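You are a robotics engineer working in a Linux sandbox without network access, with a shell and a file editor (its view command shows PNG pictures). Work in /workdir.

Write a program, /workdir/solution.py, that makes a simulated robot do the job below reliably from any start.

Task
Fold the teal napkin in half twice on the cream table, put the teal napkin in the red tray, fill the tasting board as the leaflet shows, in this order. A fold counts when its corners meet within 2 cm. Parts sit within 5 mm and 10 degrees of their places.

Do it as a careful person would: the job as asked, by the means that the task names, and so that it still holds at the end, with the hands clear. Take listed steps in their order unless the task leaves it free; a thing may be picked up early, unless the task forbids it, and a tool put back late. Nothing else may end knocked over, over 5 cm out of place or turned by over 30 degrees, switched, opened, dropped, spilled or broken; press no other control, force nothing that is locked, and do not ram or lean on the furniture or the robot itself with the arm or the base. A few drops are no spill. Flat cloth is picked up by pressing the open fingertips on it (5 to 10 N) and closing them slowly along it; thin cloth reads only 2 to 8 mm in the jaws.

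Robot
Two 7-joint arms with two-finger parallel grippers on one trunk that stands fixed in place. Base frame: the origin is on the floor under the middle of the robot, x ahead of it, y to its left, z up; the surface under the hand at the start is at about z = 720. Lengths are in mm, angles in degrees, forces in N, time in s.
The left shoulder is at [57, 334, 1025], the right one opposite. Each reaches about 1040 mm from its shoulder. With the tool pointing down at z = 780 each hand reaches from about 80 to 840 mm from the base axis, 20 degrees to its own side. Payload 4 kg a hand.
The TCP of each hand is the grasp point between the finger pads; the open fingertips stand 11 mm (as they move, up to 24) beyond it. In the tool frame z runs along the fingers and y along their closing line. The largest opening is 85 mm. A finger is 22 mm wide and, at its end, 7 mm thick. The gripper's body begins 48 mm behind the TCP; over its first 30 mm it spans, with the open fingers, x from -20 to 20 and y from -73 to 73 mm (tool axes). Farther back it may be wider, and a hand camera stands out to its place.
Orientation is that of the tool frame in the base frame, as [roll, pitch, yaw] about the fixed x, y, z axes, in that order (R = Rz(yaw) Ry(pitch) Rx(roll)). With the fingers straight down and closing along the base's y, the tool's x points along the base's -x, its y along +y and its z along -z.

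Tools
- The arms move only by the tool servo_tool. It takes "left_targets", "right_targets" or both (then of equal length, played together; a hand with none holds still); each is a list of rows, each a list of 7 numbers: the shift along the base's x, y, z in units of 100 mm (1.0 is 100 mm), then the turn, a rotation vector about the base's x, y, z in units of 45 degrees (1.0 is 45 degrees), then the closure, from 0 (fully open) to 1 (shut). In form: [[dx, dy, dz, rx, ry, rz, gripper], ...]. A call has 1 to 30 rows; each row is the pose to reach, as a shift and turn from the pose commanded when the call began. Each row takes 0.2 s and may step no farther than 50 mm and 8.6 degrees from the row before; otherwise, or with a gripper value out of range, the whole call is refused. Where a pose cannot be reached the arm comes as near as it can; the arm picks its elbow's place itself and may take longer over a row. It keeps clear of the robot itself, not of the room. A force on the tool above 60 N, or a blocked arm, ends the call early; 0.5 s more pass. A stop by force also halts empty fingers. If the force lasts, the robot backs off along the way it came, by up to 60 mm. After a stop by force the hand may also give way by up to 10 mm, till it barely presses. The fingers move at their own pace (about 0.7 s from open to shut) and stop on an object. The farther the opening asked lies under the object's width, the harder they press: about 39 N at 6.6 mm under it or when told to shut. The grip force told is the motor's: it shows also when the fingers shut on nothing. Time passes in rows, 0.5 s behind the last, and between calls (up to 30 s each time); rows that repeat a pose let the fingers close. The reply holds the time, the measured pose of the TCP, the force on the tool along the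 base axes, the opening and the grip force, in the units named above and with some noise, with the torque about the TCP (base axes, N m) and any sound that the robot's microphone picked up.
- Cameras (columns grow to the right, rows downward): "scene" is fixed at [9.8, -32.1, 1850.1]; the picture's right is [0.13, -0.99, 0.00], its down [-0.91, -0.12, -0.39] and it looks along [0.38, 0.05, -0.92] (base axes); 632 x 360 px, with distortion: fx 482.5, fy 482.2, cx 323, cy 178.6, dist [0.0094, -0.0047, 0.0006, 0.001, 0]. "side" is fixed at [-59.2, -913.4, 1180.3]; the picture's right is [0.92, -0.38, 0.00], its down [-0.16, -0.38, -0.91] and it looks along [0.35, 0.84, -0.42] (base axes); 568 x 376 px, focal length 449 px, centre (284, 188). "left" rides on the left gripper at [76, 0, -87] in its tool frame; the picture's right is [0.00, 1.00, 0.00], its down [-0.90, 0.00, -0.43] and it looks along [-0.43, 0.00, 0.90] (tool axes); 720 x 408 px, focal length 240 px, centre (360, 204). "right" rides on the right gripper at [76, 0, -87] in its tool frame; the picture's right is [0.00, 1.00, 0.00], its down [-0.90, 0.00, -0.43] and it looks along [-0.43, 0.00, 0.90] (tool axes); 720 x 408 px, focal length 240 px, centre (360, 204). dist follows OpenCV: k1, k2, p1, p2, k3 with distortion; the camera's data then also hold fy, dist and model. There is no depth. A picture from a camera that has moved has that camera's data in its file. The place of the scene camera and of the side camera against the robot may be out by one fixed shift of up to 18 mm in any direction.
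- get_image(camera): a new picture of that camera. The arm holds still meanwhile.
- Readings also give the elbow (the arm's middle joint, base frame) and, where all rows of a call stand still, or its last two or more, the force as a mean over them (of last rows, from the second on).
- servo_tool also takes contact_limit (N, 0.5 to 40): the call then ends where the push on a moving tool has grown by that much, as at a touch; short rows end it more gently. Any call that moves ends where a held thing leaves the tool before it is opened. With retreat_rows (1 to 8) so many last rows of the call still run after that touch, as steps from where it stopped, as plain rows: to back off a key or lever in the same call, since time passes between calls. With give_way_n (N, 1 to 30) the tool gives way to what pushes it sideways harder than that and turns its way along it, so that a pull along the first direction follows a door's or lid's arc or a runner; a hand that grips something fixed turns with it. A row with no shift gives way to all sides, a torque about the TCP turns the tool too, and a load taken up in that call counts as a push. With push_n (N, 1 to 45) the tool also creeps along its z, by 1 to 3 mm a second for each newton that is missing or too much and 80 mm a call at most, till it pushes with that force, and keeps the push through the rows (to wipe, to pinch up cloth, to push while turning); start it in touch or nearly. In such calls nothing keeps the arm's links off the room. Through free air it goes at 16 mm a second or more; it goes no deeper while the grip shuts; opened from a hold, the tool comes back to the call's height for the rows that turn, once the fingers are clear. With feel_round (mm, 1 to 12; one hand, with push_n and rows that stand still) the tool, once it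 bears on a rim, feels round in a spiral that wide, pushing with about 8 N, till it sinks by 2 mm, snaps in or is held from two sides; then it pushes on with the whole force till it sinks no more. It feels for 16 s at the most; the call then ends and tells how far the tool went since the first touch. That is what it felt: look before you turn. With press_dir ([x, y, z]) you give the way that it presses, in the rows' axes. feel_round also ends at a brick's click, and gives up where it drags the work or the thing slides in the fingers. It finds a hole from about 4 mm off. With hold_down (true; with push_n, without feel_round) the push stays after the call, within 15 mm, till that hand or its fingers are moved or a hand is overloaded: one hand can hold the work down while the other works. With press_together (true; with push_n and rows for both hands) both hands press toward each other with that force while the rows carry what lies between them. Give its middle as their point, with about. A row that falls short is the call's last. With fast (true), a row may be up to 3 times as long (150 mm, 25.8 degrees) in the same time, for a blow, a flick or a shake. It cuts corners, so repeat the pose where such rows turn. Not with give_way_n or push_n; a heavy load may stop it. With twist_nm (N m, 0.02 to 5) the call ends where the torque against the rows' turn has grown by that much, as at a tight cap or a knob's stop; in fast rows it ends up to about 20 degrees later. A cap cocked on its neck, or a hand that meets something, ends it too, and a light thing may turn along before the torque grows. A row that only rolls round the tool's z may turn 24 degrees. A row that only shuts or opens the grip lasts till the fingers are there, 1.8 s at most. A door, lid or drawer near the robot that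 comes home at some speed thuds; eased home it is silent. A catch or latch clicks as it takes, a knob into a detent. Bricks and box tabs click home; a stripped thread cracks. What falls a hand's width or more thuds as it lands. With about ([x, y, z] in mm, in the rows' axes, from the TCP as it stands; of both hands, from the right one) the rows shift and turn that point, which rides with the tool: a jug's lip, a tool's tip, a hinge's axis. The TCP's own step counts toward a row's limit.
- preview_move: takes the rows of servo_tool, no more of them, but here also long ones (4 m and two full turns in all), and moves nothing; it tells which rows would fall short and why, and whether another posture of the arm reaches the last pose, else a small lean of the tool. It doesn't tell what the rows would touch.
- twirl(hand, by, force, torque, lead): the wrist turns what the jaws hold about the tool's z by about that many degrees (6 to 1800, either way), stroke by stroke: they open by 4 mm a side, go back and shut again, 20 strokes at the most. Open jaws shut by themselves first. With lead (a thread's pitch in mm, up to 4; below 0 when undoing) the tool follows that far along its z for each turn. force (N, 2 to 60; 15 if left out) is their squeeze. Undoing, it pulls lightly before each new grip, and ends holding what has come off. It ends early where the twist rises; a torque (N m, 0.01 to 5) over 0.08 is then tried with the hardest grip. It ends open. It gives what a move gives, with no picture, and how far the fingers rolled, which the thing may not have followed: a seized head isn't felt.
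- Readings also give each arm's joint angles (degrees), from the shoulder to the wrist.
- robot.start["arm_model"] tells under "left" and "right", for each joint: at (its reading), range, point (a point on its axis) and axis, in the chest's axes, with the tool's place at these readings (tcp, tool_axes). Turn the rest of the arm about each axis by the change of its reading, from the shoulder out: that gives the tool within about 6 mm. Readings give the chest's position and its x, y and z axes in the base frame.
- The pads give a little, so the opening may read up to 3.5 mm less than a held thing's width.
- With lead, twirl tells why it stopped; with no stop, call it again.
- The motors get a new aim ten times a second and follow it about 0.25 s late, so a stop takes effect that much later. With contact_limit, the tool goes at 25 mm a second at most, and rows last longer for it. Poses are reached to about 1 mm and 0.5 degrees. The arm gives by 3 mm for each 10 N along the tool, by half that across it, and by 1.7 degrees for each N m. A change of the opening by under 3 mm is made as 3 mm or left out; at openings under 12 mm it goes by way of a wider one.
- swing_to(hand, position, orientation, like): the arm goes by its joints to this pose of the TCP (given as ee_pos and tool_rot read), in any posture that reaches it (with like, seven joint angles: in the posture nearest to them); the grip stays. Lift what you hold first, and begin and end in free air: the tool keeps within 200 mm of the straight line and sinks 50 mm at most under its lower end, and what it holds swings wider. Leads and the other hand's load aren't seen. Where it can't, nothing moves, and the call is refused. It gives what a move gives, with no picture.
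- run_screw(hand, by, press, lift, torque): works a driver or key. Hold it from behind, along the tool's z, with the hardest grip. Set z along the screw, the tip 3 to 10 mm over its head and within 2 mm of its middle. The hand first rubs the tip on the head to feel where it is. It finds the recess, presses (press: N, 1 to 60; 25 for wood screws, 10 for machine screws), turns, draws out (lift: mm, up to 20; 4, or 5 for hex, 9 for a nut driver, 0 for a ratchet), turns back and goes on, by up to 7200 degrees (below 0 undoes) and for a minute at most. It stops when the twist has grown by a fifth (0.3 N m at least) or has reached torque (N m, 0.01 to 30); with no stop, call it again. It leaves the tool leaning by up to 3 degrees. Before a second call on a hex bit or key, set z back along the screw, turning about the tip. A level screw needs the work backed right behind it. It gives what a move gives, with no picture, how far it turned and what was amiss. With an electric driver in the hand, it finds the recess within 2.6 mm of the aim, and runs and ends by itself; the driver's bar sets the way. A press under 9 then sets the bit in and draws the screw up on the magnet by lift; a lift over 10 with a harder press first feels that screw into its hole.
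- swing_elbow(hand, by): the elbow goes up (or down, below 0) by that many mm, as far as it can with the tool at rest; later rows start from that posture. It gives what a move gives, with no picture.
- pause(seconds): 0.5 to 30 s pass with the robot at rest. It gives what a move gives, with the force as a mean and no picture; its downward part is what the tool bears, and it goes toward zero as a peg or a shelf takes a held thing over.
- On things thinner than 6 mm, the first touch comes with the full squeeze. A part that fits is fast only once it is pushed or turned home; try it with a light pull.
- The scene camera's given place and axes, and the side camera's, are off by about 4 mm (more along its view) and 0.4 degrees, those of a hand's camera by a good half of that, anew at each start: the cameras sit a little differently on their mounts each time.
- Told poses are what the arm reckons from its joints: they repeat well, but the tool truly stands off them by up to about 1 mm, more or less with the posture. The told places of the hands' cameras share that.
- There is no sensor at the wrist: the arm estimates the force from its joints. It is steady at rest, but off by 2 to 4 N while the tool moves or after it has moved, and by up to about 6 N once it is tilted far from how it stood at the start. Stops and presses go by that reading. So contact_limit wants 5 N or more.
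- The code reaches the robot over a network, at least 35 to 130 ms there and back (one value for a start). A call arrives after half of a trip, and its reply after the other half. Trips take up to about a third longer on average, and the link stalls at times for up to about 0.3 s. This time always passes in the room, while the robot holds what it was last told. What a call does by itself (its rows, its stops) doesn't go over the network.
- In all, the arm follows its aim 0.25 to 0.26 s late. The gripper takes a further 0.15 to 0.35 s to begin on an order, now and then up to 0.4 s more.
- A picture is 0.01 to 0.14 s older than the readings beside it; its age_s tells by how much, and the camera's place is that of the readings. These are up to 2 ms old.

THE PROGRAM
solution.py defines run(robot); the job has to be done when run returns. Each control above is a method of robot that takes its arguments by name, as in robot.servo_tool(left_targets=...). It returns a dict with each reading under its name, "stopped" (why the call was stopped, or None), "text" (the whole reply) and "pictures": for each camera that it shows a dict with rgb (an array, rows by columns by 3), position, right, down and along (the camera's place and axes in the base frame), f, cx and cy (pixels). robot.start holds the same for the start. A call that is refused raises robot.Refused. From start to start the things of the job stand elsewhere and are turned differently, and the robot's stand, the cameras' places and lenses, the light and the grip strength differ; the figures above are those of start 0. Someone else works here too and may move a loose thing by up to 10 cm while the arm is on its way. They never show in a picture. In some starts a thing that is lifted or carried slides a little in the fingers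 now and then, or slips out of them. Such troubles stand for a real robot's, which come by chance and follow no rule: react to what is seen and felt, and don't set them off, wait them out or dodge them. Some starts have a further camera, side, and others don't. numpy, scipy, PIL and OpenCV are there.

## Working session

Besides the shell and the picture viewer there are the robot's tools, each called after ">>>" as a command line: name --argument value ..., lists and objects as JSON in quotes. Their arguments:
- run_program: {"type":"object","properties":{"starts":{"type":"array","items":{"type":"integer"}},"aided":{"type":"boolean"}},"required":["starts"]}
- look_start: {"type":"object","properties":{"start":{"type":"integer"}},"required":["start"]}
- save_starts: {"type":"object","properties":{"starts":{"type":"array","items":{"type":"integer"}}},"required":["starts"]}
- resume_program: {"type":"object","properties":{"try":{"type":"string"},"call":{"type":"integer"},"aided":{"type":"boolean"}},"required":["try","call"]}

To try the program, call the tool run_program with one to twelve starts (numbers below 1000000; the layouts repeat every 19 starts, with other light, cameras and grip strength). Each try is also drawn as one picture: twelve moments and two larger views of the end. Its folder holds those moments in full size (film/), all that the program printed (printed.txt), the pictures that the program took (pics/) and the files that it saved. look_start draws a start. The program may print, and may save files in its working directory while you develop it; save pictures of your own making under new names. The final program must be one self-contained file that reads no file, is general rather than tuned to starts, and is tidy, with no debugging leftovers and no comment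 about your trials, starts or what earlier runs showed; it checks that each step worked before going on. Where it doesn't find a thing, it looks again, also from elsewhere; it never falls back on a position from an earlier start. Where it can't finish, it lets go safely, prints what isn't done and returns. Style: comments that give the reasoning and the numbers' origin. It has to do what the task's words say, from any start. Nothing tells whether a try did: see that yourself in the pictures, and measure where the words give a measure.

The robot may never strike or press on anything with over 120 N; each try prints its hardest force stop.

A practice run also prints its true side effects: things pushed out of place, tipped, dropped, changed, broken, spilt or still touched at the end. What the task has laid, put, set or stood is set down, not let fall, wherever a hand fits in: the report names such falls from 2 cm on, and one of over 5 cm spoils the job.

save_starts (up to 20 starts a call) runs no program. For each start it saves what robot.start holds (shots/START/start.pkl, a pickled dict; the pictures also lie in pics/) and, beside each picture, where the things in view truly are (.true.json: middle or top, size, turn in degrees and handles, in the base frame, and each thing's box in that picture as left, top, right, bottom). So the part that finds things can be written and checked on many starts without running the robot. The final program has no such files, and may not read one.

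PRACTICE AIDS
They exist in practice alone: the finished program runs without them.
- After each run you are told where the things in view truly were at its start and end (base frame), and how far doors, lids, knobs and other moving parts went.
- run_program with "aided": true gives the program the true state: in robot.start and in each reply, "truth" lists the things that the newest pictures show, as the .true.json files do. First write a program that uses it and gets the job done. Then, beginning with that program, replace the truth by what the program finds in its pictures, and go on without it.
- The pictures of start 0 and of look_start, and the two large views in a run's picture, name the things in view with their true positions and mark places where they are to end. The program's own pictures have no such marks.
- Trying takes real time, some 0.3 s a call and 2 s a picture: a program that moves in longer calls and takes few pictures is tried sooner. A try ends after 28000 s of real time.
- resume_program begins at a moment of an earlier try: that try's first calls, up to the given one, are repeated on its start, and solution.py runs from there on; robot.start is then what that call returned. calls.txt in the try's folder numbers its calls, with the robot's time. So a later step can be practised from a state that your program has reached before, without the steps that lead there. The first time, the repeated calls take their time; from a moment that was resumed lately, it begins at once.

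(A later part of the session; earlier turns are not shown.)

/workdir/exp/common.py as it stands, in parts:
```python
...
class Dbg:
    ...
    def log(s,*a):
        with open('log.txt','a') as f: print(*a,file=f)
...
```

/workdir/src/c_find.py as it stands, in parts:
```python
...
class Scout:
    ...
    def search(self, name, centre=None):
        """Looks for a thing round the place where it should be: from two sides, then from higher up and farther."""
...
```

```bash
cd /workdir && cat src/f_napkin.py
```

```text
class Napkin(Cloth):
    """Spreads the napkin, folds it twice and lays it in the tray."""

    def __init__(self, job, tray, centre):
        super().__init__(job, centre)
        self.tray = tray
        self.spine = None   # once it is folded twice: the direction from its middle to the last fold
        self.spot = None    # the square of free table on which it is to lie flat
        self.tail = None    # a corner that is known to be a true one
        self.stacked = False   # whether other corners lie under that one
        self.tried = []     # places in the heap that were no good to start from
        self.handled = 0    # how often it has been trailed

    def choose_spot(self):
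        """Chooses the square nearest to the robot's middle that leaves room for the hands beside the board and rack.

        The tray and the tasters can be moved out of its way; it gives way to the tasters where that costs little.
        """
        x, rim = max(self.room.near_edge + SIDE / 2 + 20, 450.0), np.linspace(-1, 1, 15) * SIDE / 2

        def leftmost(without, room):
            for y in np.arange(-20.0, -400, -5):
                hem = np.stack([x + rim, np.full(len(rim), y + SIDE / 2)], 1)
                if all(self.room.gap(hem - [0, inside], without).min() > room for inside in (0, 70, 140)):
                    break
            return y

        y, generous = leftmost(FLAVOURS + ("tray",), 55), leftmost(("tray",), 55)
        self.spot = Box((x, generous if generous > max(y - 70, -190) else y), 0, (SIDE, SIDE), 0)
        dbg.log('spot', self.spot.centre)  #D

    def work_area(self):
        """The spot and the strip between it and the table's near edge."""
        strip = self.spot.centre[0] - SIDE / 2 - self.room.near_edge
        return Box(self.spot.centre - [strip / 2, 0], 0, (SIDE + strip, SIDE), 0)

    # ---- spreading

    def look_left(self, over, height=340.0):
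        return Outline(self.job.view("left", over, height, 180), self.room)

    def fan_out(self):
        """Trails the napkin from the right hand, so that the corner farthest from it lies free at the tail."""
        spot, length = self.spot, np.sqrt(2) * SIDE - 15 - self.grip["right"][0]
        tail = np.array([445.0, spot.centre[1] + 75])   # no farther out, or the left hand could not reach it
        end = self.held_at("right", at(tail - [0, length + 10], TABLE + 55), 90)
        self.trail({"right": end}, -spot.axes[1], self.over_table(length, length, 55))
        outline = self.look_left(tail - [0, 80])
        dbg.cloth('fan', outline, self.tips("right"))  #D
        return outline

    def take_hem(self, tail):
        """Pinches a hem of the tail's corner; gives the span of cloth between the hands, and that hem's skew to it."""
        # The far hem is the better one: the larger flap then comes to lie on top.
        k = max((0, 1), key=lambda k: min(tail.lengths[k], 100) + 15 * np.sign(tail.legs[k][0] - tail.legs[1 - k][0]))
        inward = perp(tail.legs[k]) * np.sign(perp(tail.legs[k]) @ tail.inward)
        along = np.clip(tail.lengths[k] - 25, 50, 110)
        pose = self.pinch_pose("left", tail.p + along * tail.legs[k] + HEM_DEPTH * inward, bearing(inward))
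        self.job.travel("left", pose.shifted(60 * UP))
        self.pinch_at("left", pose, bearing(inward))
        # What the fingers cover and gather does not count.
        inset = self.grip["right"][0] / np.sqrt(2)
        span = np.hypot(SIDE - along - PINCH_OPENING / 2 - inset, SIDE - HEM_DEPTH - 11 - inset) - 8
        dbg.log('  hem', k, np.round(tail.lengths), 'span', round(span))  #D
        return span, 30 * np.sign(perp(self.tips("right")[:2] - pose.p[:2]) @ inward)

    def tent(self, tail):
        """Trails the napkin from the right hand's corner and from the tail; it falls into two flaps, each with a corner.

        Held by a hem of the tail, the flaps are unequal, and the larger one's corner stands out as a single layer.
        But a sharp tail is folded along its diagonal, with its two hems on each other, and is held by its tip.
        """
        if 65 < tail.angle < 115 and max(tail.lengths) > 75:
            (span, skew), flap = self.take_hem(tail), 0.78 * SIDE
        else:
            self.take_corner("left", tail, HEAP_CORNER)
            span = min(norm(self.tips("left") - self.tips("right")) + 12, np.sqrt(2) * SIDE - self.grip["left"][0] - self.grip["right"][0])
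            skew, flap = 0, 0.73 * SIDE
            dbg.log('  tip span', round(span))  #D
        left = np.array([self.room.near_edge + 330, self.spot.centre[1] + 115 + 25 * (not skew)])
        right = left - [0, span]
        self.trail({"left": self.held_at("left", at(left, self.floor(left) + 12), -90 + skew),
                    "right": self.held_at("right", at(right, self.floor(right) + 12), 90 + 7 * bool(skew))},
                   heading(0), self.over_edge(flap, left[0], 18))
        self.let_go({"left": 15 * heading(0)})
        outline = self.look_left(left - [110, 0.4 * span])
        dbg.cloth('tent', outline, self.tips("right"))  #D
        return outline

    def open_out(self, corner):
        """Starts from one corner, lays a neighbour of it open, and trails the napkin flat by two corners."""
        single, self.stacked = self.stacked, False
        self.take_corner("right", corner, HEAP_CORNER, single=single)
        outline, held = self.fan_out(), self.tips("right")
        tail = max(outline.corners, key=lambda c: norm(c.p - held[:2]), default=None)
        if tail is None:
            raise Setback("the napkin did not trail out")
        self.tail = tail   # whatever the hand holds, what hung lowest is a corner
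        if norm(at(tail.p, TABLE) - held) < 1.1 * SIDE:
            raise Setback("the first grip was not on a corner")
        outline, held = self.tent(tail), self.tips("right")
        tail = self.tail = max(outline.corners, key=lambda c: norm(c.p - held[:2]), default=tail)
        found = [c for c in outline.corners if 0.68 * SIDE < norm(at(c.p, TABLE) - held) < 1.05 * SIDE
                 and abs(c.angle - 88) < 24 and c.misses(held) < 28 and min(c.lengths) > 20]
        if not found:
            raise Setback("no second corner shows")
        corner = min(found, key=lambda c: abs(c.angle - 90) + c.misses(held) - 0.3 * min(*c.lengths, 50))
        sign = np.sign(perp(corner.p - held[:2]) @ corner.inward)
        # A tail that lies clean belongs to a large flap underneath, whose face is not the one that the hand holds.
        if self.hem_faults(tail, corner) < 25 and min(tail.lengths) > 45:
            self.let_go({"right": 20 * heading(-90)})
            self.lay_flat(tail, corner, sign)
        else:
            away = self.arms.pose("right").but(lean=30 * heading(90))   # takes that forearm out of the left hand's way
            self.carry({"right": self.job.in_reach("right", away.but(p=held - TIP * away.axes[:, 2]))})
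            self.take_corner("left", corner, FREE_CORNER, 90 - bearing(corner.p - held[:2]), single=True)
            self.lay_flat(None, None, sign)

    def lay_flat(self, left, right, sign):
        """Takes the two ends of a hem and trails the napkin onto the spot: away from the robot if sign is 1."""
        ends = {}
        if left:
            turn = wrap(90 - bearing(left.p - right.p))
            self.job.travel("left", self.job.camera_over("left", left.p + [0, 60], 300, 180))
            self.take_corner("right", right, turn=turn)
            self.take_corner("left", left, turn=turn)
        self.tail = None
        dbg.log('  flat', bool(left), sign)  #D
        for hand, side in zip(HANDS, (1, -1)):
            # Each ridge shortens the hem between the hands by about a sixth of the opening that gathered it.
            (depth, opening), outward = self.grip[hand], np.array([sign, side])
            end = self.spot.place(outward * (SIDE / 2 - depth / np.sqrt(2) - np.array([0, opening / 6])))
            ends[hand] = self.held_at(hand, at(end, TABLE + 10), bearing(-outward))
        length = SIDE - 22
        course = self.over_edge(length, end[0], 10) if sign > 0 else self.over_table(length, length, 10)
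        self.trail(ends, sign * self.spot.axes[0], course)
        dbg.truth('trailed', 'scene')  #D
        for hand, pose in ends.items():
            self.iron(hand, pose.shifted(-8 * UP))

    @staticmethod
    def hem_faults(a, b):
        """How far, in degrees and millimetres, two corners are from being the ends of one open hem."""
        length = norm(a.p - b.p)
        return abs(a.angle - 90) + abs(b.angle - 90) + a.misses(b.p) + b.misses(a.p) + a.blunt + b.blunt + max(abs(length - SIDE + 5) - 10, 0)

    def neighbours(self, outline):
        """The two corners that are most surely the ends of one hem, as `lay_flat` takes them; or None."""
        pairs = []
        for a in outline.corners:
            for b in outline.corners:
                way = a.p - b.p
                if way[1] > -60 and self.hem_faults(a, b) < 60:
                    short = sum(max(60 - length, 0) for length in a.lengths + b.lengths)
                    sign = np.sign(perp(way) @ (outline.centre - a.p))
                    cost = self.hem_faults(a, b) + 0.3 * short + 0.2 * abs(wrap(bearing(way) - 90)) - 15 * sign
                    pairs.append((cost, a, b, sign))
        return min(pairs, key=lambda pair: pair[0])[1:] if pairs and outline.area > 0.55 * SIDE ** 2 else None

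    def first_corner(self, outline):
        """A true corner is sharp, has straight legs and stands far out of the heap."""
        usual = 75 if outline.area < 0.3 * SIDE ** 2 else 88   # in a heap the corners are arched and look sharper

        def merit(c):
            again = any(norm(c.p - place) < 25 for place in self.tried)
            return min(*c.lengths, 40) + norm(c.p - outline.centre) - abs(c.angle - usual) - 2 * c.blunt + 0.4 * c.p[1] - 200 * again

        corner = max(outline.corners, key=merit, default=None)
        if corner is None:
            corner = Corner(outline.points[np.argmax(outline.points[:, 1])], (heading(-45), heading(-135)), (0, 0))
        self.tried.append(corner.p)
        return corner

    def spread(self):
        """Works until the napkin lies flat; gives its corners."""
        smoothed, deadline = 0, self.arms.reply["clock"] + 1200   # time for about ten fresh starts
        while self.arms.reply["clock"] < deadline:
            outline = self.look()
            corners = outline.square()
            dbg.limit()  #D
            try:
                if self.tray.keep_clear(self.work_area(), outline):
                    continue
                if corners and smoothed < 3 and self.smooth(corners, smoothed):
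                    smoothed += 1
                    continue
                # The more it has been handled, the more creases there are that nothing will take out.
                flaw = 6 + self.handled
                if corners and all(a.blunt < flaw and norm(a.p - b.p) > SIDE - 13 - flaw for a, b in zip(corners, corners[1:] + corners[:1])):
                    return corners
                pair, smoothed, self.handled = self.neighbours(outline), 0, self.handled + 1
                tail, self.tail = self.tail and outline.corner_like(self.tail, 50), None
                if pair:
                    self.lay_flat(*pair)
                else:
                    self.open_out(tail or self.first_corner(outline))
            except Setback as why:
                dbg.log('SETBACK', why)  #D
                self.put_down(self.spot.place((0, 0) if self.holds("left") else (140, -130)))   # the tail is to stay uncovered
        raise GiveUp("the napkin would not lie flat")

    def smooth(self, corners, again):
        """Flattens creased and curled corners and stretches the shorter diagonal; tells whether there was need.

        Wrinkles along one diagonal shorten the other, and no folds can bring the corners of a rhombus together.
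        """
        faulty = [(hand, c) for hand, c in zip(("right", "right", "left", "left"), corners) if c.angle < 80 or c.blunt > 4.5 + again]
        for hand, corner in faulty:
            dbg.log('  smooth', hand, round(corner.angle), round(corner.blunt, 1))  #D
            if corner.blunt > 7.5 and again != 1:
                self.iron_corner(hand, corner, False)
            elif corner.blunt > 4.5:
                self.uncurl(hand, corner)
            else:
                self.iron_corner(hand, corner, True)
        shorter, longer = sorted([[("right", corners[0].p), ("left", corners[2].p)], [("left", corners[3].p), ("right", corners[1].p)]],
                                 key=lambda pair: norm(pair[0][1] - pair[1][1]))
        (holder, near), (puller, far) = shorter
        way, short = unit(far - near), max(norm(longer[0][1] - longer[1][1]), np.sqrt(2) * SIDE - 8) - norm(far - near)
        rhombus = short > 9 + 4 * again
        if rhombus:
            for hand, place in ((holder, near + 45 * way), (puller, far - 45 * way)):
                pose = self.pinch_pose(hand, place, bearing(way), 30.0)
                self.job.travel(hand, pose.shifted(30 * UP))
                now = self.touch(hand, pose)
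                if hand == holder:
                    self.press({hand: [now] * 2}, hold_down=True)
            pull = at((short + 12) * way, 0)
            self.press({puller: [now.shifted(pull * part) for part in (0, 0.25, 0.5, 0.75, 1, 1, 1)]})
            dbg.truth('pulled', 'scene')  #D
            self.press({puller: [now.shifted(pull * part) for part in (0.8, 0.6, 0.5)]})
            self.arms.move({hand: self.arms.pose(hand).shifted(40 * UP) for hand in HANDS}, step=20)
        return rhombus or bool(faulty)

    # ---- folding

    def fold(self, stretch, end):
        """Lifts the fold's line so that both halves hang alike, and draws them over the table's near edge up to x = end.

        Stretched between the hands, the halves cannot hang askew; drawn over the edge, neither lags behind the other.
        """
        arms, edge = self.arms, self.room.near_edge
        dbg.truth('pinched', 'right')  #D
        taken, left, right = {hand: arms.pose(hand) for hand in HANDS}, self.tips("left"), self.tips("right")
        middle, half, turn = (left + right) / 2, (norm((left - right)[:2]) + stretch) / 2, 90 - bearing(left - right)
        length = (SIDE - FOLD_OPENING) / 2 + 4

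        def station(x, height, pitch=30, part=1.0):
            """Both hands' poses. Their fingers point back, as far as reach allows, the way that the cloth will trail."""
            for pitch in sorted(range(0, 46, 3), key=lambda other: abs(other - pitch)):
                poses = {}
                for hand, side in zip(HANDS, (1, -1)):
                    pose = taken[hand].turned(turn * part)
                    pose.lean = pose.lean * [1 - part, 1] - pitch * heading(0)
                    tips = at([x, middle[1]] + side * half * heading(90 - turn * (1 - part)), TABLE + 2 + height)
                    poses[hand] = pose.but(p=tips - TIP * pose.axes[:, 2])
                if all(arms.reaches(hand, pose) for hand, pose in poses.items()):
                    break
            return poses

        def through(stations, **options):
            self.carry({hand: [poses[hand] for poses in stations] for hand in HANDS}, **options)

        # The hems go down in the gap between the table and the robot's stand, which may be only 50 mm wide, and they
        # splay by 20 mm each way. So they pass the stand's top on the table's side, and the table's on the stand's side.
        dip = max(edge - 45, (edge + STAND[0]) / 2 + 12)
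        through([station(middle[0], 35, 0, 0), station(middle[0], 65, 0, 0)], step=20)
        dbg.log('  lifted', dbg.ws())  #D
        through([station(middle[0], length + 45, 0, 0), station(edge + 70, length + 45), station(dip + 15, length + 45)], step=20, rest=3)
        dbg.truth('hang', 'right'); dbg.log('  ', dbg.ws())  #D
        through([station(dip + x, length + z) for x, z in ((15, 8), (-25, 6), (-25, -12), (0, -20))], step=10)
        through([station(dip, 20)], step=16, rest=2)
        dbg.truth('dipped', 'right')  #D
        through([station(edge + 30, 20), station(edge + 110, 18), station(edge + 190, 14), station(end, 14)], step=14)
        dbg.truth('dragged', 'right')  #D
        self.lay_over(dict.fromkeys(HANDS, heading(0)))
        arms.move({hand: arms.pose(hand).shifted([-28, 90 * side, 60]).but(lean=(0, 0)) for hand, side in zip(HANDS, (1, -1))}, step=25)
        self.centre = np.array([end - SIDE / 4, middle[1]])

    def pitched(self, hand, like, tips, way, pitch):
        """The pose `like` with its fingertips at `tips`, pointing back against `way` by `pitch` or as reach allows."""
        for pitch in sorted(range(-21, 46, 3), key=lambda other: abs(other - pitch)):
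            pose = like.but(lean=(like.lean @ perp(way)) * perp(way) - pitch * way)
            pose.p = tips - TIP * pose.axes[:, 2]
            if self.arms.reaches(hand, pose):
                break
        return pose

    def lay_over(self, ways):
        """Lets go of a fold and rises slantwise along the way that it was drawn, so that its ridge falls forwards."""
        # Jaws that stayed weak hold a wad, which swells and needs more room to come free.
        now = {hand: self.arms.pose(hand).but(opening=20.0 if self.arms.squeeze(hand) > 9 else 36.0) for hand in ways}
        self.arms.move(now, rest=2)
        self.arms.move({hand: [now[hand].shifted(at(15 * way, 40)), now[hand].shifted(at(18 * way, 80))] for hand, way in ways.items()}, step=16)

    def score(self, corners):
        """Marks the second fold's line in the near and far hems, so that both layers will rise there and nowhere else.

        The far hem will lie face down, so it needs a furrow: that is what two ridges side by side leave between them.
        """
        near, far = (corners[0].p + corners[3].p) / 2, (corners[1].p + corners[2].p) / 2
        way = unit(far - near)
        for place in [far - HEM_DEPTH * way + side * 20 * perp(way) for side in (1, -1)] + [near + HEM_DEPTH * way]:
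            pose = self.pinch_pose("right", place, bearing(way))
            self.job.travel("right", pose.shifted(30 * UP))
            now = self.touch("right", pose)
            self.press({"right": [now.but(opening=pose.opening * part) for part in (1, 0.85, 0.7, 0.5, 0.3, 0.15, 0, 0)]})
            dbg.log('  score', dbg.ws()); dbg.truth('scored', 'right')  #D
            now = self.arms.pose("right")
            self.press({"right": [now.but(opening=pose.opening * part) for part in (0.2, 0.4, 0.6, 0.8, 1, 1.2, 1.2)]})
            self.job.go({"right": self.arms.pose("right").shifted(30 * UP)}, step=15)
            dbg.truth('ironed', 'right')  #D

    def first_fold(self, corners):
        right, left = (corners[0].p + corners[1].p) / 2, (corners[2].p + corners[3].p) / 2
        across, grips = unit(left - right), {}
        for hand, hem, side in (("right", right, -1), ("left", left, 1)):
            grips[hand] = self.pinch_pose(hand, hem - side * HEM_DEPTH * across, bearing(across), FOLD_OPENING)
            self.job.travel(hand, grips[hand].shifted(50 * UP))
        self.pinch_layers(grips, 1)
        self.fold(8, self.spot.centre[0] + SIDE / 4)

    def oblong(self, height=400.0, yaw=-90.0):
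        """The rectangle round the folded napkin, its first axis the longer."""
        outline = self.look(height, yaw, TABLE + 4)
        box = outline.rectangle()
        if box.size[0] < box.size[1]:
            box = Box(box.centre, box.yaw + 90, box.size[::-1], 0)
        return box, outline

    def dab(self, places, yaw, opening):
        """Presses the cloth flat at some places, with the fingertips coming down to 1 mm above the table."""
        yaw = self.arms.allowed_yaw("right", np.mean(places, axis=0), yaw, 180)
        poses = [self.job.leaning("right", at(place, TABLE + 1), tip_reach(opening), yaw, opening, level=True) for place in places]
        self.job.travel("right", poses[0].shifted(35 * UP))
        for pose in poses:
            self.job.go({"right": [pose.shifted(35 * UP), pose.shifted(8 * UP), pose, pose, pose, pose.shifted(35 * UP)]})

    def slide(self, box, centre, turn):
        """Presses the wide-open fingertips on the folded napkin, which then slides and turns with them as a whole."""
        yaw = self.arms.allowed_yaw("right", box.centre, box.yaw + 90, 180, -140 - turn / 2)
        pose = Pose(at(box.centre, TABLE + tip_reach(FULL_OPEN) + 3), yaw)
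        self.job.travel("right", pose.shifted(16 * UP))
        now = self.touch("right", pose)
        self.arms.move({"right": now.but(p=at(centre, now.p[2]), yaw=now.yaw + turn)}, step=20, push_n=5, press_dir=[0, 0, -1])
        self.job.go({"right": self.arms.pose("right").shifted(60 * UP)})
        self.centre = centre

    def turn_lengthwise(self):
        box, outline = self.oblong(yaw=-180)
        out = box.axes[1] * np.sign(box.axes[1][0])
        self.check_fold("first", box, outline, (SIDE + 14, SIDE / 2 + 12))
        # Once the fold's loop is creased it can no longer roll; tips that have been pinched before may still be curled.
        self.dab([box.centre + (box.size[1] / 2 - 9) * out + along * SIDE * perp(out) for along in (-1 / 3, 0, 1 / 3)], box.yaw + 90, 45.0)
        tips = [outline.corner_near(box.centre - SIDE / 4 * out + side * SIDE / 2 * perp(out), 35) for side in (1, -1)]
        if any(tips):
            self.dab([tip.p + 7 * tip.inward for tip in tips if tip], box.yaw + 90, 0.0)
        dbg.truth('creased', 'scene')  #D
        # The hands can only work side by side, so the long way must lie along x; the first fold's loop goes to the left.
        self.slide(box, self.spot.centre, wrap(-box.yaw, 180) % 180)

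    def second_fold(self):
        box, outline = self.oblong()
        box.yaw = wrap(box.yaw, 180)
        near, far = (getattr(outline.corner_near(p, 35), "p", p) for p in box.corners()[:2])
        way = unit(far - near)
        across, middle = perp(way), (near + far) / 2 + SIDE / 4 * perp(way)

        def grip(side, depth, lean):
            """The hands work close together, so their cameras face outwards and they lean away from each other."""
            place = outline.edge_towards(middle, side * across) - side * depth * across
            pose = Pose(at(place, TABLE + 11 * np.sin(np.radians(lean))), bearing(way) + side * 270, -lean * side * across, FOLD_OPENING)
            return pose.but(p=pose.p - tip_reach(FOLD_OPENING) * pose.axes[:, 2])

        left, right = grip(1, 21, 21), grip(-1, 19, 6)
        for hand, pose, side in (("right", right, -1), ("left", left, 1)):
            self.job.travel(hand, pose.shifted(at(100 * side * across, 150)))
            self.job.go({hand: pose.shifted(40 * UP)})
        self.pinch_layers({"left": left, "right": right}, 2)
        dbg.truth('stage', 'left')  #D
        self.fold(5, max(self.room.near_edge + 191, 480))
        self.spine = heading(0)

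    def check_fold(self, which, box, outline, limits):
        """Layers that are out of line stand out of the pile: corners 20 mm apart make it at least 10 mm too large."""
        dbg.log('  CHECK', which, box.size.round(1))  #D
        if np.any(box.size > limits):
            # The open corners trail at the near right; the uppermost of them undoes the folds when it is lifted.
            self.tail, self.stacked = min(outline.corners, key=lambda c: c.p.sum(), default=None), True
            self.tried.clear()
            raise Setback(f"the corners of the {which} fold do not meet")

    def fold_twice(self):
        def action():
            corners = self.spread()
            dbg.log('FLAT', self.arms.reply['clock'], dbg.now())  #D
            self.score(corners)
            self.first_fold(self.spread())
            self.turn_lengthwise()
            self.second_fold()
            box, outline = self.folded()
            self.check_fold("second", box, outline, SIDE / 2 + 10.5)
            self.dab([box.place([box.size[0] / 2 - 9, y]) for y in (40, -40)], box.yaw, 45.0)

        try:
            self.job.retry(action, lambda: self.put_down(self.spot.centre), 4)
        finally:
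            self.put_down(self.spot.centre)

    # ---- tray

    def folded(self, height=330.0):
        """The rectangle round the twice folded napkin, its first axis towards the last fold."""
        outline = self.look(height, z=TABLE + 6)
        box = outline.rectangle()
        turns = round(wrap(bearing(self.spine) - box.yaw) / 90)
        box = Box(box.centre, box.yaw + 90 * turns, box.size[::-1] if turns % 2 else box.size, 0)
        self.spine = box.axes[0]
        return box, outline

    def into_tray(self):
        """Draws the napkin over the tray's corner by its own middle, where all layers are one. It never hangs."""
        tray = self.tray.look()
        box, outline = self.folded()
        aside, back, reach = 45, 318, 112

        def trouble(way):
            stage = tray.centre - back * way
            tight = max(self.room.table.distance(stage) + 110, 0) + max(125 - self.room.gap(stage, ["tray"]), 0)
            tight += norm(self.arms.overreach("right", Pose(at(stage, TABLE + 15), 0)))
            return norm(stage - box.centre) + 10 * tight + 0.3 * abs(wrap(bearing(way) - box.yaw - aside))

        way = min((heading(tray.yaw + aside + 90 * k) for k in range(4)), key=trouble)
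        stage = tray.centre - back * way
        for _ in range(3):
            turn = wrap(bearing(way) - box.yaw - aside)
            if abs(turn) < 12 and abs((stage - box.centre) @ perp(way)) < 25 and -15 < (stage - box.centre) @ way < 80:
                break
            self.slide(box, stage, turn)
            self.spine = heading(bearing(way) - aside)
            box, outline = self.folded()
            dbg.truth('staged'); dbg.log('  turn', round(turn), 'left', round(wrap(bearing(way) - box.yaw - aside)), (stage - box.centre).round())  #D
        out = heading(box.yaw + aside)
        tip = outline.edge_towards(box.centre, out)
        # One finger stands on the layers and the other on the table behind the corner, which it pushes up between the pads.
        ridge = 34.0
        place = tip + (7 - ridge) / 2 * out
        pose = self.pinch_pose("right", place, bearing(out) + 90, ridge + 7)
        pose.lean -= 2 * out
        self.job.travel("right", pose.shifted(60 * UP))
        if not self.pinch("right", pose, bearing(-out), 4, 5.0):
            raise Setback("the fingers shut on no cloth")
        dbg.truth('spine', 'right')  #D
        # The fingertips pass 20 mm over the rim, and go on as they sink to the tray's floor, to keep the cloth taut.
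        end, taken = tray.centre + (reach - ridge) * way, self.arms.pose("right").turned(wrap(bearing(way) - bearing(out)))
        high, pitch = TABLE + 38, 30
        course = [(at(place + 8 * out, high), pitch / 3), (at(end - 110 * way, high), pitch), (at(end - 30 * way, high - 8), pitch), (at(end, TABLE + 16), pitch)]
        poses = [self.pitched("right", taken, point, way, pitch) for point, pitch in course]
        self.tray.touched = True
        self.carry({"right": poses[:2]}, step=14)
        dbg.truth('half', 'right')  #D
        self.carry({"right": poses[2:]}, step=14)
        dbg.truth('drawn', 'right')  #D
        self.lay_over({"right": way})
        self.centre, self.spine = tray.centre, heading(bearing(way) - aside)
        for attempt in range(4):
            tray, (box, outline) = self.tray.look(), self.folded()
            off = tray.centre - box.centre
            if np.abs(tray.local(box.centre)).max() > 65:
                raise Setback("the napkin was left behind")
            if np.abs(tray.local(outline.points)).max() < 110 + 2 * attempt:   # the rim's outer edge is at 114
                return
            if attempt < 3:
                # The tray is light and goes part of the way with it.
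                dbg.log('  nudge', tray.local(box.centre).round(), round(wrap(tray.yaw - box.yaw, 90)))  #D
                self.tray.touched = True
                self.slide(box, tray.centre + 0.5 * bool(attempt) * off, wrap(tray.yaw - box.yaw, 90))
        raise GiveUp("the napkin lies on the tray's rim")
```

```bash
cd /workdir && grep -l "taster" runs/0[5-7]*_start*/log.txt | wc -l; python3 - <<'E'
import glob,re
for f in sorted(glob.glob('runs/0[5-7]*_start*/log.txt')):
    L=open(f).read()
    for st in L.split('STEP ')[1:]:
        h=st.split('\n')[0]
        if 'taster' in h and ('SETBACK' in st):
            print('==',f,h); print('\n'.join(l[:150] for l in st.split('\n')[1:] if re.search('SETB|LOST|GIVE|thud|gripped',l))[:900])
E
```

```text
54
== runs/064_start3833/log.txt vanilla taster 511.9
SETBACK stopped in row 5 (left hand): the force on the tool changed by as much as was asked; the commanded pose now lies on the row's line, as far alo
   517.2 LOST true [521 406 720] tilt 0 yaw -91.0 w 70.4 0.1 F [-0. -1.  3.]
   540.8 gripped foot [523.4 407.1 720. ] true [524 407 720] tilt 0 yaw -92.0 w 48.0 18.0 F [ 0. -1.  4.]
== runs/068_start3861/log.txt chocolate taster 728.0
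   734.7 gripped foot [568.8 455.3 720. ] true [574 556 720] tilt 0 yaw 0.0 w 45.0 0.1 F [ 1.  2. -1.]
SETBACK the fingers missed the part
   734.7 LOST true [574 556 720] tilt 0 yaw 0.0 w 45.0 0.1 F [ 1.  2. -1.]
   758.2 gripped foot [572.3 556.1 720. ] true [574 556 720] tilt 0 yaw 0.0 w 48.4 17.1 F [1. 2. 1.]
== runs/071_start1950/log.txt vanilla taster 130.4
   140.7 gripped foot [424.7 346.1 720. ] true [425 346 720] tilt 0 yaw -78.0 w 48.3 18.9 F [ 0.  2. -2.]
SETBACK the vanilla taster does not sit in its well
   168.1 LOST true [325 408 721] tilt 35 yaw -75.0 w 61.9 0.0 F [-0.  0. -1.]
   187.7 gripped foot [311.1 411.4 740. ] true [325 410 720] tilt 38 yaw -76.0 w 48.3 18.9 F [-1.  2. -1.]
SETBACK the part slipped from the fingers
   193.8 LOST true [355 406 735] tilt 82 yaw -101.0 w 54.7 0.1 F [-1. -1. -1.]
SETBACK the vanilla taster's top is not to be seen
   207.5 LOST true [356 406 735] tilt 82 yaw -102.0 w 70.0 0.1 F [-0. -0. -3.]
SETBACK the vanilla taster's top is not to be seen
GIVEUP vanilla taster: the vanilla taster's top is not to be seen
== runs/071_start1953/log.txt strawberry taster 150.9
SETBACK the arm fell short of its aim
   155.3 LOST true [322 313 726] tilt 0 yaw -110.0 w 70.0 0.1 F [1. 1. 1.]
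SETBACK the arm fell short of its aim
   179.5 LOST true [322 313 726] tilt 0 yaw -110.0 w 70.0 0.1 F [-1. -0.  0.]
SETBACK the arm fell short of its aim
   200.9 LOST true [322 313 726] tilt 0 yaw -110.0 w 70.0 0.1 F [-1.  1.  0.]
SETBACK the arm fell short of its aim
GIVEUP strawberry taster: the arm fell short of its aim
== runs/071_start1954/log.txt vanilla taster 131.6
   141.9 gripped foot [528.5 179.9 720. ] true [530 180 720] tilt 0 yaw -154.0 w 48.7 17.1 F [-1. -1.  2.]
SETBACK the vanilla taster would not go into its well
   163.9 LOST true [362 431 720] tilt 0 yaw -159.0 w 64.1 0.0 F [ 0. -1.  2.]
   186.0 gripped foot [361.1 430.6 720. ] true [362 430 720] tilt 0 yaw -159.0 w 48.5 17.5 F [-1.  0.  1.]
SETBACK the vanilla taster would not go into its well
   220.8 LOST true [373 422 720] tilt 0 yaw -158.0 w 64.3 0.1 F [ 1. -2.  2.]
   240.7 gripped foot [372.2 421.4 720. ] true [373 421 720] tilt 0 yaw -159.0 w 48.0 16.9 F [-0. -2.  2.]
SETBACK the vanilla taster does not sit in its well
   268.7 LOST true [410 338 728] tilt 23 yaw -165.0 w 62.9 0.0 F [ 1. -0.  0.]
   287.7 gripped foot [418.  328.3 740. ] true [409 329 728] tilt 23 yaw -165.0 w 49.7 20.4 F [-1. -2.  2.]
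SETBACK the vanilla taster would not go into its well
GIVEUP vanilla taster:
== runs/071_start1955/log.txt strawberry taster 149.3
SETBACK the strawberry was not where it had been
   152.0 LOST true [473 263 726] tilt 0 yaw -112.0 w 69.9 0.0 F [-2.  0.  2.]
   173.5 gripped foot [619.3  67.4 720. ] true [619  66 720] tilt 0 yaw 72.0 w 48.8 18.2 F [-1.  0.  2.]
== runs/071_start1955/log.txt chocolate taster 185.4
   192.3 gripped foot [604.1 343.1 720. ] true [604 342 720] tilt 0 yaw -65.0 w 48.3 19.0 F [-0. -1.  2.]
SETBACK stopped in row 14 (left hand): the held thing left the tool; the commanded pose is now the measured one
   196.9 LOST true [463 106 715] tilt 56 yaw -61.0 w 45.3 0.1 F [-1.  1.  1.]
SETBACK the chocolate was not where it had been
   212.9 LOST true [463 106 715] tilt 56 yaw -61.0 w 70.4 0.1 F [-1.  0.  2.]
   232.9 gripped foot [468.6 136.2 740. ] true [456 102 717] tilt 37 yaw -28.0 w 45.5 0.8 F [ 0. -1.  3.]
SETBACK the fingers missed the part
   232.9 LOST true [456 102 717] tilt 37 yaw -28.0 w 45.5 0.8 F [ 0. -1.  3.]
   254.4 gripped foot [471.9 101.3 726. ] true [464 104 717] tilt 33 yaw -32.0 w 52.9 31.5 F [-3. -2.  3.]
SETBACK the fingers missed the part
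GIVEUP chocolate taster: the fingers missed the part
== runs/071_start1957/log.txt chocolate taster 166.6
   173.1 gripped foot [466.  391.9 720. ] true [466 393 720] tilt 0 yaw 99.0 w 48.6 18.2 F [-1.  0. -0.]
SETBACK the arm fell short of its aim
== runs/071_start1959/log.txt strawberry taster 157.9
   165.7 gripped foot [593.4  84.  720. ] true [594  84 720] tilt 0 yaw -123.0 w 48.4 20.2 F [-0.  0.  1.]
SETBACK stopped in row 3 (left hand): the held thing left the tool; the commanded pose is now the measured one
   171.3 LOST true [473 283 726] tilt 0 yaw -127.0 w 45.2 0.0 F [-2.  0.  0.]
   200.6 gripped foot [472.6 282.5 726. ] true [473 283 726] tilt 0 yaw -128.0 w 48.0 20.0 F [-0. -1.  2.]
== runs/071_start1960/log.txt vanilla taster 125.5
   136.4 gripped foot [438.4  99.1 720. ] true [440 100 720] tilt 0 yaw -82.0 w 49.0 18.0 F [-1.  0.  1.]
SETBACK the vanilla taster would not go into its well
   171.9 LOST true [338 429 720] tilt 0 yaw 163.0 w 64.1 0.0 F [-2. -0. -1.]
   194.7 gripped foot [338.  429.9 720. ] true [338 430 720] tilt 0 yaw 163.0 w 48.2 18.2 F [-1. -1.  1.]
SETBACK the vanilla taster does not sit in its well
   213.9 LOST true [326 322 720] tilt 43 yaw 157.0 w 61.9 0.0 F [-1.  0. -1.]
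   232.2 gripped foot [418.3 298.7 720. ] true [325 323 720] tilt 43 yaw 158.0 w 45.4 0.1 F [-1. -2. -0.]
SETBACK the fingers missed the part
   232.2 LOST true [325 323 720] tilt 43 yaw 159.0 w 45.4 0.1 F [-1. -2. -0.]
SETBACK the vanilla taster's top is not to be seen
GIVEUP vanilla taster: the vanilla taster's top is not to be seen
== runs/071_start1960/log.txt strawberry taster 246.8
   253.5 gripped foot [581.8 -16.  720. ] true [632  -2 720] tilt 0 yaw -142.0 w 45.4 0.1 F [ 1. -1. -1.]
SETBACK the fingers missed the part
   253.5 LOST true [632  -2 720] tilt 0 yaw -142.0 w 45.4 0.1 F [ 1. -1. -1.]
   274.8 gripped foot [631.1  -2.6 720. ] true [632  -2 720] tilt 0 yaw -142.0 w 49.0 18.7 F [-1. -1. -0.]
== runs/071_start1961/log.txt vanilla taster 136.6
   145.4 gripped foot [482.5 348.1 720. ] true [483 348 720] tilt 0 yaw -88.0 w 48.4 16.7 F [0. 2. 2.]
SETBACK the vanilla taster would not go into its well
   179.4 LOST true [370 510 720] tilt 0 yaw -89.0 w 64.4 0.0 F [ 0.  1. -1.]
   198.2 gripped foot [369.6 510.3 720. ] true [370 510 720] tilt 0 yaw -89.0 w 48.7 17.3 F [0. 1. 2.]
```

```bash
cd /workdir && cat src/e_cloth.py
```

```text
class Cloth:
    """Looks at the napkin, pinches it, and trails it over the table."""

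    def __init__(self, job, centre):
        self.job, self.arms, self.room = job, job.arms, job.room
        self.centre = centre   # where the napkin was last seen or laid
        self.body = {}         # for each grip: the bearing in which the cloth leaves it, less the hand's yaw
        self.grip = {}         # for each grip on a corner: its depth and opening

    def outline(self, hand, z=TABLE + 1):
        return Outline(self.arms.picture(hand), self.room, z)

    def look(self, height=480.0, yaw=-90.0, z=TABLE + 1):
        """The whole outline, from the right hand's camera."""
        self.job.park("left")
        for attempt in range(4):
            outline = Outline(self.job.view("right", self.centre, height + 50 * attempt, yaw), self.room, z)
            if outline.area:
                moved, self.centre = norm(outline.centre - self.centre), outline.centre
                if outline.whole and (moved < 60 or attempt):
                    break
        if not outline.area:
            raise GiveUp("the napkin is not to be seen")
        dbg.cloth('look', outline)  #D
        return outline

    def pinch_pose(self, hand, xy, ridge, opening=PINCH_OPENING, turn=0.0):
        """The hand's pose for a ridge at xy along the bearing `ridge`, with room to turn by `turn` afterwards.

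        It leans, about the closing line, only where it could not reach or would come too near to something.
        """
        options = []
        for half in (0, 180):
            yaw = self.arms.allowed_yaw(hand, xy, ridge + half)
            strain = max(abs(yaw + t - self.arms.middle_yaw(hand, xy)) for t in (0, turn))
            for lean in range(-36, 37, 3):
                pose = Pose(at(xy, TABLE + 11 * np.sin(np.radians(abs(lean)))), yaw, lean * heading(yaw), opening)
                pose.p -= tip_reach(opening) * pose.axes[:, 2]
                if self.arms.reaches(hand, pose) and self.job.gap(hand, pose) > 2:
                    cost = max(strain - 120, 0) + 3 * max(12 - self.job.gap(hand, pose), 0) + abs(lean)
                    options.append((cost + 0.03 * abs(yaw - self.arms.yaw[hand]), pose))
        if not options:
            raise Setback("no hand can get at the napkin there")
        return min(options, key=lambda option: option[0])[1]

    def touch(self, hand, pose):
        """Sets the fingertips down on the cloth; gives the pose in which they bear on it."""
        self.job.go({hand: pose.shifted(9 * UP)}, step=30)
        self.arms.move({hand: pose.shifted(-8 * UP)}, step=4, contact_limit=5)
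        return self.arms.pose(hand)

    def press(self, rows, force=PINCH_FORCE, **options):
        self.arms.play(rows, push_n=force, press_dir=[0, 0, -1], **options)

    def tighten(self, hands, layers, force=PINCH_FORCE):
        """Jaws that have stopped on a wad stay weak; it unrolls when they ease off and shut again."""
        arms = self.arms
        for ease in (6, 10, 14):
            loose = [hand for hand in hands if arms.width(hand) > 2 * LAYER * layers + 1.2 or arms.squeeze(hand) < 12]
            if loose:
                dbg.log('    wad', dbg.ws())  #D
                self.press({hand: [arms.pose(hand).but(opening=o) for o in (arms.width(hand) + ease, 0)] for hand in loose}, force)
                dbg.log('    again', dbg.ws())  #D

    def pinch(self, hand, pose, body, layers=2, force=PINCH_FORCE):
        """Presses the open fingertips on the cloth and shuts them slowly along it; tells whether they hold a ridge."""
        now = self.touch(hand, pose)
        self.press({hand: [now.but(opening=pose.opening * part) for part in (1, 0.85, 0.7, 0.5, 0.3, 0.15, 0, 0)]}, force)
        self.tighten([hand], layers, force)
        self.job.go({hand: self.arms.pose(hand).shifted(6 * UP)}, step=3)
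        self.body[hand] = body - pose.yaw
        dbg.log('  pinch', hand, now.p, round(now.yaw), now.lean.round(), 'op', pose.opening, 'w', self.arms.width(hand), self.arms.squeeze(hand))  #D
        if 1.3 < self.arms.width(hand) < 12:   # two layers read 1.5 to 2 mm; less is only a fringe, much more is not cloth
            return True
        self.job.go({hand: [self.arms.pose(hand).but(opening=pose.opening), pose.shifted(40 * UP)]}, step=15)
        return False

    def pinch_at(self, hand, pose, body):
        """Pinches at a place on a hem, a little deeper in and wider each time that it fails."""
        for attempt in range(3):
            if self.pinch(hand, pose.shifted(at(3 * attempt * heading(body), 0)).but(opening=pose.opening + 5 * attempt), body):
                return
        raise Setback("the fingers shut on no cloth")

    def pinch_layers(self, grips, layers):
        """Pinches one or two flat layers with both hands at once, which raises one straight ridge between them.

        If a hand lacks a layer, the ridge is ironed out and taken anew, with more room between that hand's fingers;
        if it is crumpled, with less.
        """
        arms, least = self.arms, {1: 1.6, 2: 2.95}[layers]   # a ridge of one layer reads 2.3 to 2.8 mm, one of two 3 to 4.3
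        for attempt in range(4):
            self.job.go({hand: [pose.shifted(9 * UP), pose.shifted(3 * UP)] for hand, pose in grips.items()}, step=30)
            self.press({hand: [arms.pose(hand).but(opening=pose.opening * min(part, 1)) for part in np.linspace(4 / 3, 0, 13)]
                        for hand, pose in grips.items()})
            dbg.log('  pinched', dbg.ws())  #D
            self.tighten(HANDS, layers)
            # The pads give by 0.02 mm for each newton.
            thick = {hand: arms.width(hand) + 0.02 * arms.squeeze(hand) for hand in HANDS}
            change = {hand: 4 * (thick[hand] < least) - 5 * (thick[hand] > least + 3.5 and attempt < 2) for hand in HANDS}
            if not any(change.values()):
                return
            self.press({hand: [arms.pose(hand).but(opening=o) for o in np.linspace(12, pose.opening - 2, 5)] for hand, pose in grips.items()})
            self.job.go({hand: arms.pose(hand).shifted(14 * UP) for hand in HANDS})
            grips = {hand: pose.but(opening=pose.opening + change[hand]) for hand, pose in grips.items()}
        raise Setback("the fingers do not get all layers of the napkin")

    def take_corner(self, hand, corner, grip=FREE_CORNER, turn=0.0, single=False):
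        """Finds a corner again from close by and pinches a ridge along its bisector, which leaves no crease in a hem.

        With `single` it wants the upper layer alone: the less room between the fingers, the fewer layers rise.
        """
        depth, opening = grip
        for attempt in range(3):
            pose = self.pinch_pose(hand, corner.p + depth * corner.inward, bearing(corner.inward), opening, turn)
            self.job.travel(hand, pose.shifted(100 * UP))
            corner = (self.outline(hand).corner_like(corner, 70)
                      or Outline(self.job.view(hand, corner.p, 270, pose.yaw), self.room).corner_like(corner, 115))
            if corner is None:
                raise Setback("the napkin's corner is no longer where it was")
            body, self.grip[hand] = bearing(corner.inward), (depth, opening)
            pose = self.pinch_pose(hand, corner.p + depth * corner.inward, body, opening, turn)
            if norm((pose.p - self.arms.pose(hand).p)[:2]) > 35 or abs(pose.yaw - self.arms.yaw[hand]) > 40:
                self.job.travel(hand, pose.shifted(70 * UP))
            if not self.pinch(hand, pose, body):
                depth, opening = depth + 12, opening + 10
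            elif single and attempt < 2 and self.arms.width(hand) > 2 * LAYER + 0.85:
                self.iron(hand, pose, opening + 4)
                depth, opening = max(depth - 8, 16), opening - 8
            else:
                return
        raise Setback("the fingers shut on no cloth")

    def iron(self, hand, pose, opening=PINCH_OPENING + 14):
        """A pinch in reverse: opening under pressure, the fingertips draw a ridge or a crease flat."""
        now = self.touch(hand, pose.but(opening=0.0))
        self.press({hand: [now.but(opening=opening * part) for part in (0, 0.2, 0.4, 0.6, 0.8, 1, 1, 1)]})
        now = self.arms.pose(hand)
        self.job.go({hand: [now.shifted(10 * UP), now.shifted(50 * UP)]}, step=14)

    def iron_corner(self, hand, corner, across):
        """Irons a corner across its bisector, which takes out a ridge, or along it, which turns a dog's ear back."""
        depth, opening = (30, PINCH_OPENING + 14) if across else (2 * corner.blunt + 14, 4 * corner.blunt + 24)
        pose = self.pinch_pose(hand, corner.p + depth * corner.inward, bearing(corner.inward) + 90 * (not across))
        self.job.travel(hand, pose.but(opening=0.0).shifted(35 * UP))
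        self.iron(hand, pose, min(opening, FULL_OPEN))

    def uncurl(self, hand, corner):
        """Strokes a curled tip outwards and presses it flat; it is met near its end, or the whole cloth would slide."""
        pose = self.pinch_pose(hand, corner.p + 7 * corner.inward, bearing(corner.inward) + 90, 0.0)
        self.job.travel(hand, pose.shifted(at(30 * corner.inward, 40)))
        self.job.go({hand: [pose.shifted(at(30 * corner.inward, 10)), pose.shifted(at(9 * corner.inward, 8))]}, step=12)
        self.arms.move({hand: [pose.shifted(2 * UP), pose.shifted(-8 * UP)]}, step=4, contact_limit=5)
        self.job.go({hand: pose.shifted(40 * UP)}, step=20)

    def holds(self, hand):
        """Empty jaws shut to nothing."""
        return self.arms.opening[hand] < 1 and self.arms.width(hand) > 0.45

    def tips(self, hand):
        pose = self.arms.pose(hand)
        return pose.p + TIP * pose.axes[:, 2]

    def carry(self, ways, **options):
        stopped = self.arms.move(ways, **options)
        if stopped or not all(self.holds(hand) for hand in ways):
            raise Setback(stopped or "the napkin slipped from the fingers")

    def held_at(self, hand, point, body):
        """The pose with the fingertips at `point` and the cloth leaving them along the bearing `body`."""
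        middle = self.arms.middle_yaw(hand, point)
        yaw = np.clip(self.arms.allowed_yaw(hand, point, body - self.body[hand]), middle - 155, middle + 155)
        return self.job.fingertips_at(hand, point, yaw, 0.0)

    def over_table(self, longest, shortest, low):
        """A course for `trail` that lays cloth of a length between the two given down on the table.

        The lower end first brushes the table over a shallow ramp, which turns it backwards; then the hands sink a
        little less than they advance, which keeps the cloth taut.
        """
        run = 15 + 1.1 * (shortest - 46 - low)
        return [(run + 2 * (longest - shortest + 48), longest + 8), (run, shortest - 40), (15, low + 6), (0, low)]

    def over_edge(self, length, x, low):
        """A course for `trail` that dips the cloth beyond the table's near edge and draws it over that edge up to x.

        The table is too slippery to turn back a tip that touches down pointing forwards, but the edge always does.
        """
        edge = self.room.near_edge
        dip = x - max(edge - 40, (edge + STAND[0]) / 2)
        return [(dip, length + STAND[1] - TABLE + 20), (dip, length - 75), (x - edge - 45, 85), (15, low + 12), (0, low)]

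    def trail(self, ends, way, course):
        """Lifts the napkin until it hangs free, then lays it down behind hands that go along `way`.

        `ends` holds each hand's last pose; `course` lists how far back from there, and how high, the fingertips are.
        """
        arms, hands = self.arms, list(ends)
        last = {hand: pose.p + TIP * pose.axes[:, 2] for hand, pose in ends.items()}

        def pose(hand, point, like):
            return self.job.in_reach(hand, like.but(p=point - TIP * like.axes[:, 2]))

        def on_course(hand, back, height):
            return pose(hand, at(last[hand][:2] - back * way, max(TABLE + height, last[hand][2])), ends[hand].but(lean=upright[hand]))

        # Up over the cloth's own middle, so that it sweeps nothing; then across, two hands swinging round each other.
        upright = {hand: end.lean * (abs(unit(end.lean) @ way) < 0.5) for hand, end in ends.items()}
        now = {hand: self.tips(hand) for hand in hands}
        first = {hand: last[hand][:2] - course[0][0] * way for hand in hands}
        here, there = (np.mean([points[hand][:2] for hand in hands], axis=0) for points in (now, first))
        over, top = (here + self.centre) / 2, TABLE + course[0][1] + 20
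        ways = {}
        for hand in hands:
            start, arm, final = arms.pose(hand), now[hand][:2] - here, first[hand] - there
            ways[hand] = [start.shifted(25 * UP), pose(hand, at(over + arm, max(top, now[hand][2] + 25)), start)]
            for t in (1 / 3, 2 / 3, 1):
                side = heading(bearing(arm) + t * wrap(bearing(final) - bearing(arm))) * (norm(arm) + t * (norm(final) - norm(arm)))
                like = start.towards(ends[hand].but(lean=upright[hand]), t)
                ways[hand].append(pose(hand, at(over + t * (there - over) + side, top), like))
        self.carry({hand: poses[:1] for hand, poses in ways.items()}, step=10)
        self.carry({hand: poses[1:] for hand, poses in ways.items()}, step=30, rest=4)
        dbg.truth('hang', 'scene')  #D
        # Reach may ask for another lean halfway along a leg than at its ends.
        points = [np.array(a) + t * (np.array(b) - a) for a, b in zip(course, course[1:]) for t in (0, 0.5)]
        self.carry({hand: [on_course(hand, *point) for point in points] + [ends[hand]] for hand in hands}, step=22)
        self.centre = np.mean([point[:2] for point in last.values()], axis=0) - way * course[0][1] / 2

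    def let_go(self, wipes):
        """Opens the fingers and wipes each pair away by its vector, which lays the ridge over instead of hooking it."""
        now = {hand: self.arms.pose(hand).but(opening=40.0) for hand in wipes}
        self.arms.move(now, rest=2)
        self.arms.move({hand: [pose.shifted(at(wipes[hand], 0)), pose.shifted(at(1.2 * wipes[hand], 70))]
                        for hand, pose in now.items()}, step=14)

    def floor(self, xy):
        """The lowest height at which opening fingertips stay clear of what stands at xy."""
        return max([TABLE + 6] + [TABLE + box.height + 8 for box in self.room.solids() + [self.room.things["tray"]]
                                  if box.distance(np.array(xy[:2])) < 40])

    def put_down(self, over):
        """Lets go of whatever the hands still hold. If it hangs, they first lay it down by the place `over`.

        So they do if it lies across the tray's rim, on which it would catch and drag the tray along when it is taken up.
        """
        holding = [hand for hand in HANDS if self.holds(hand)]
        for hand in set(HANDS) - set(holding):
            if self.arms.opening[hand] < 30:
                self.let_go({hand: np.zeros(2)})
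            self.job.park(hand)
        if holding:
            now = {hand: self.tips(hand) for hand in holding}
            if any(point[2] > TABLE + 50 or self.room.things["tray"].distance(point[:2]) < 15 for point in now.values()):
                shift, ways = over - np.mean(list(now.values()), axis=0)[:2], {}
                for hand, point in now.items():
                    end, top, yaw = point[:2] + shift, max(point[2] + 30, TABLE + 130), self.arms.pose(hand).yaw
                    ways[hand] = [self.job.fingertips_at(hand, p, yaw, 0.0)
                                  for p in (at(point, top), at(end, top), at(end, self.floor(end) + 25))]
                self.arms.move(ways, step=25)
                self.centre = (self.centre + over) / 2
            self.let_go({hand: np.zeros(2) for hand in holding})
```

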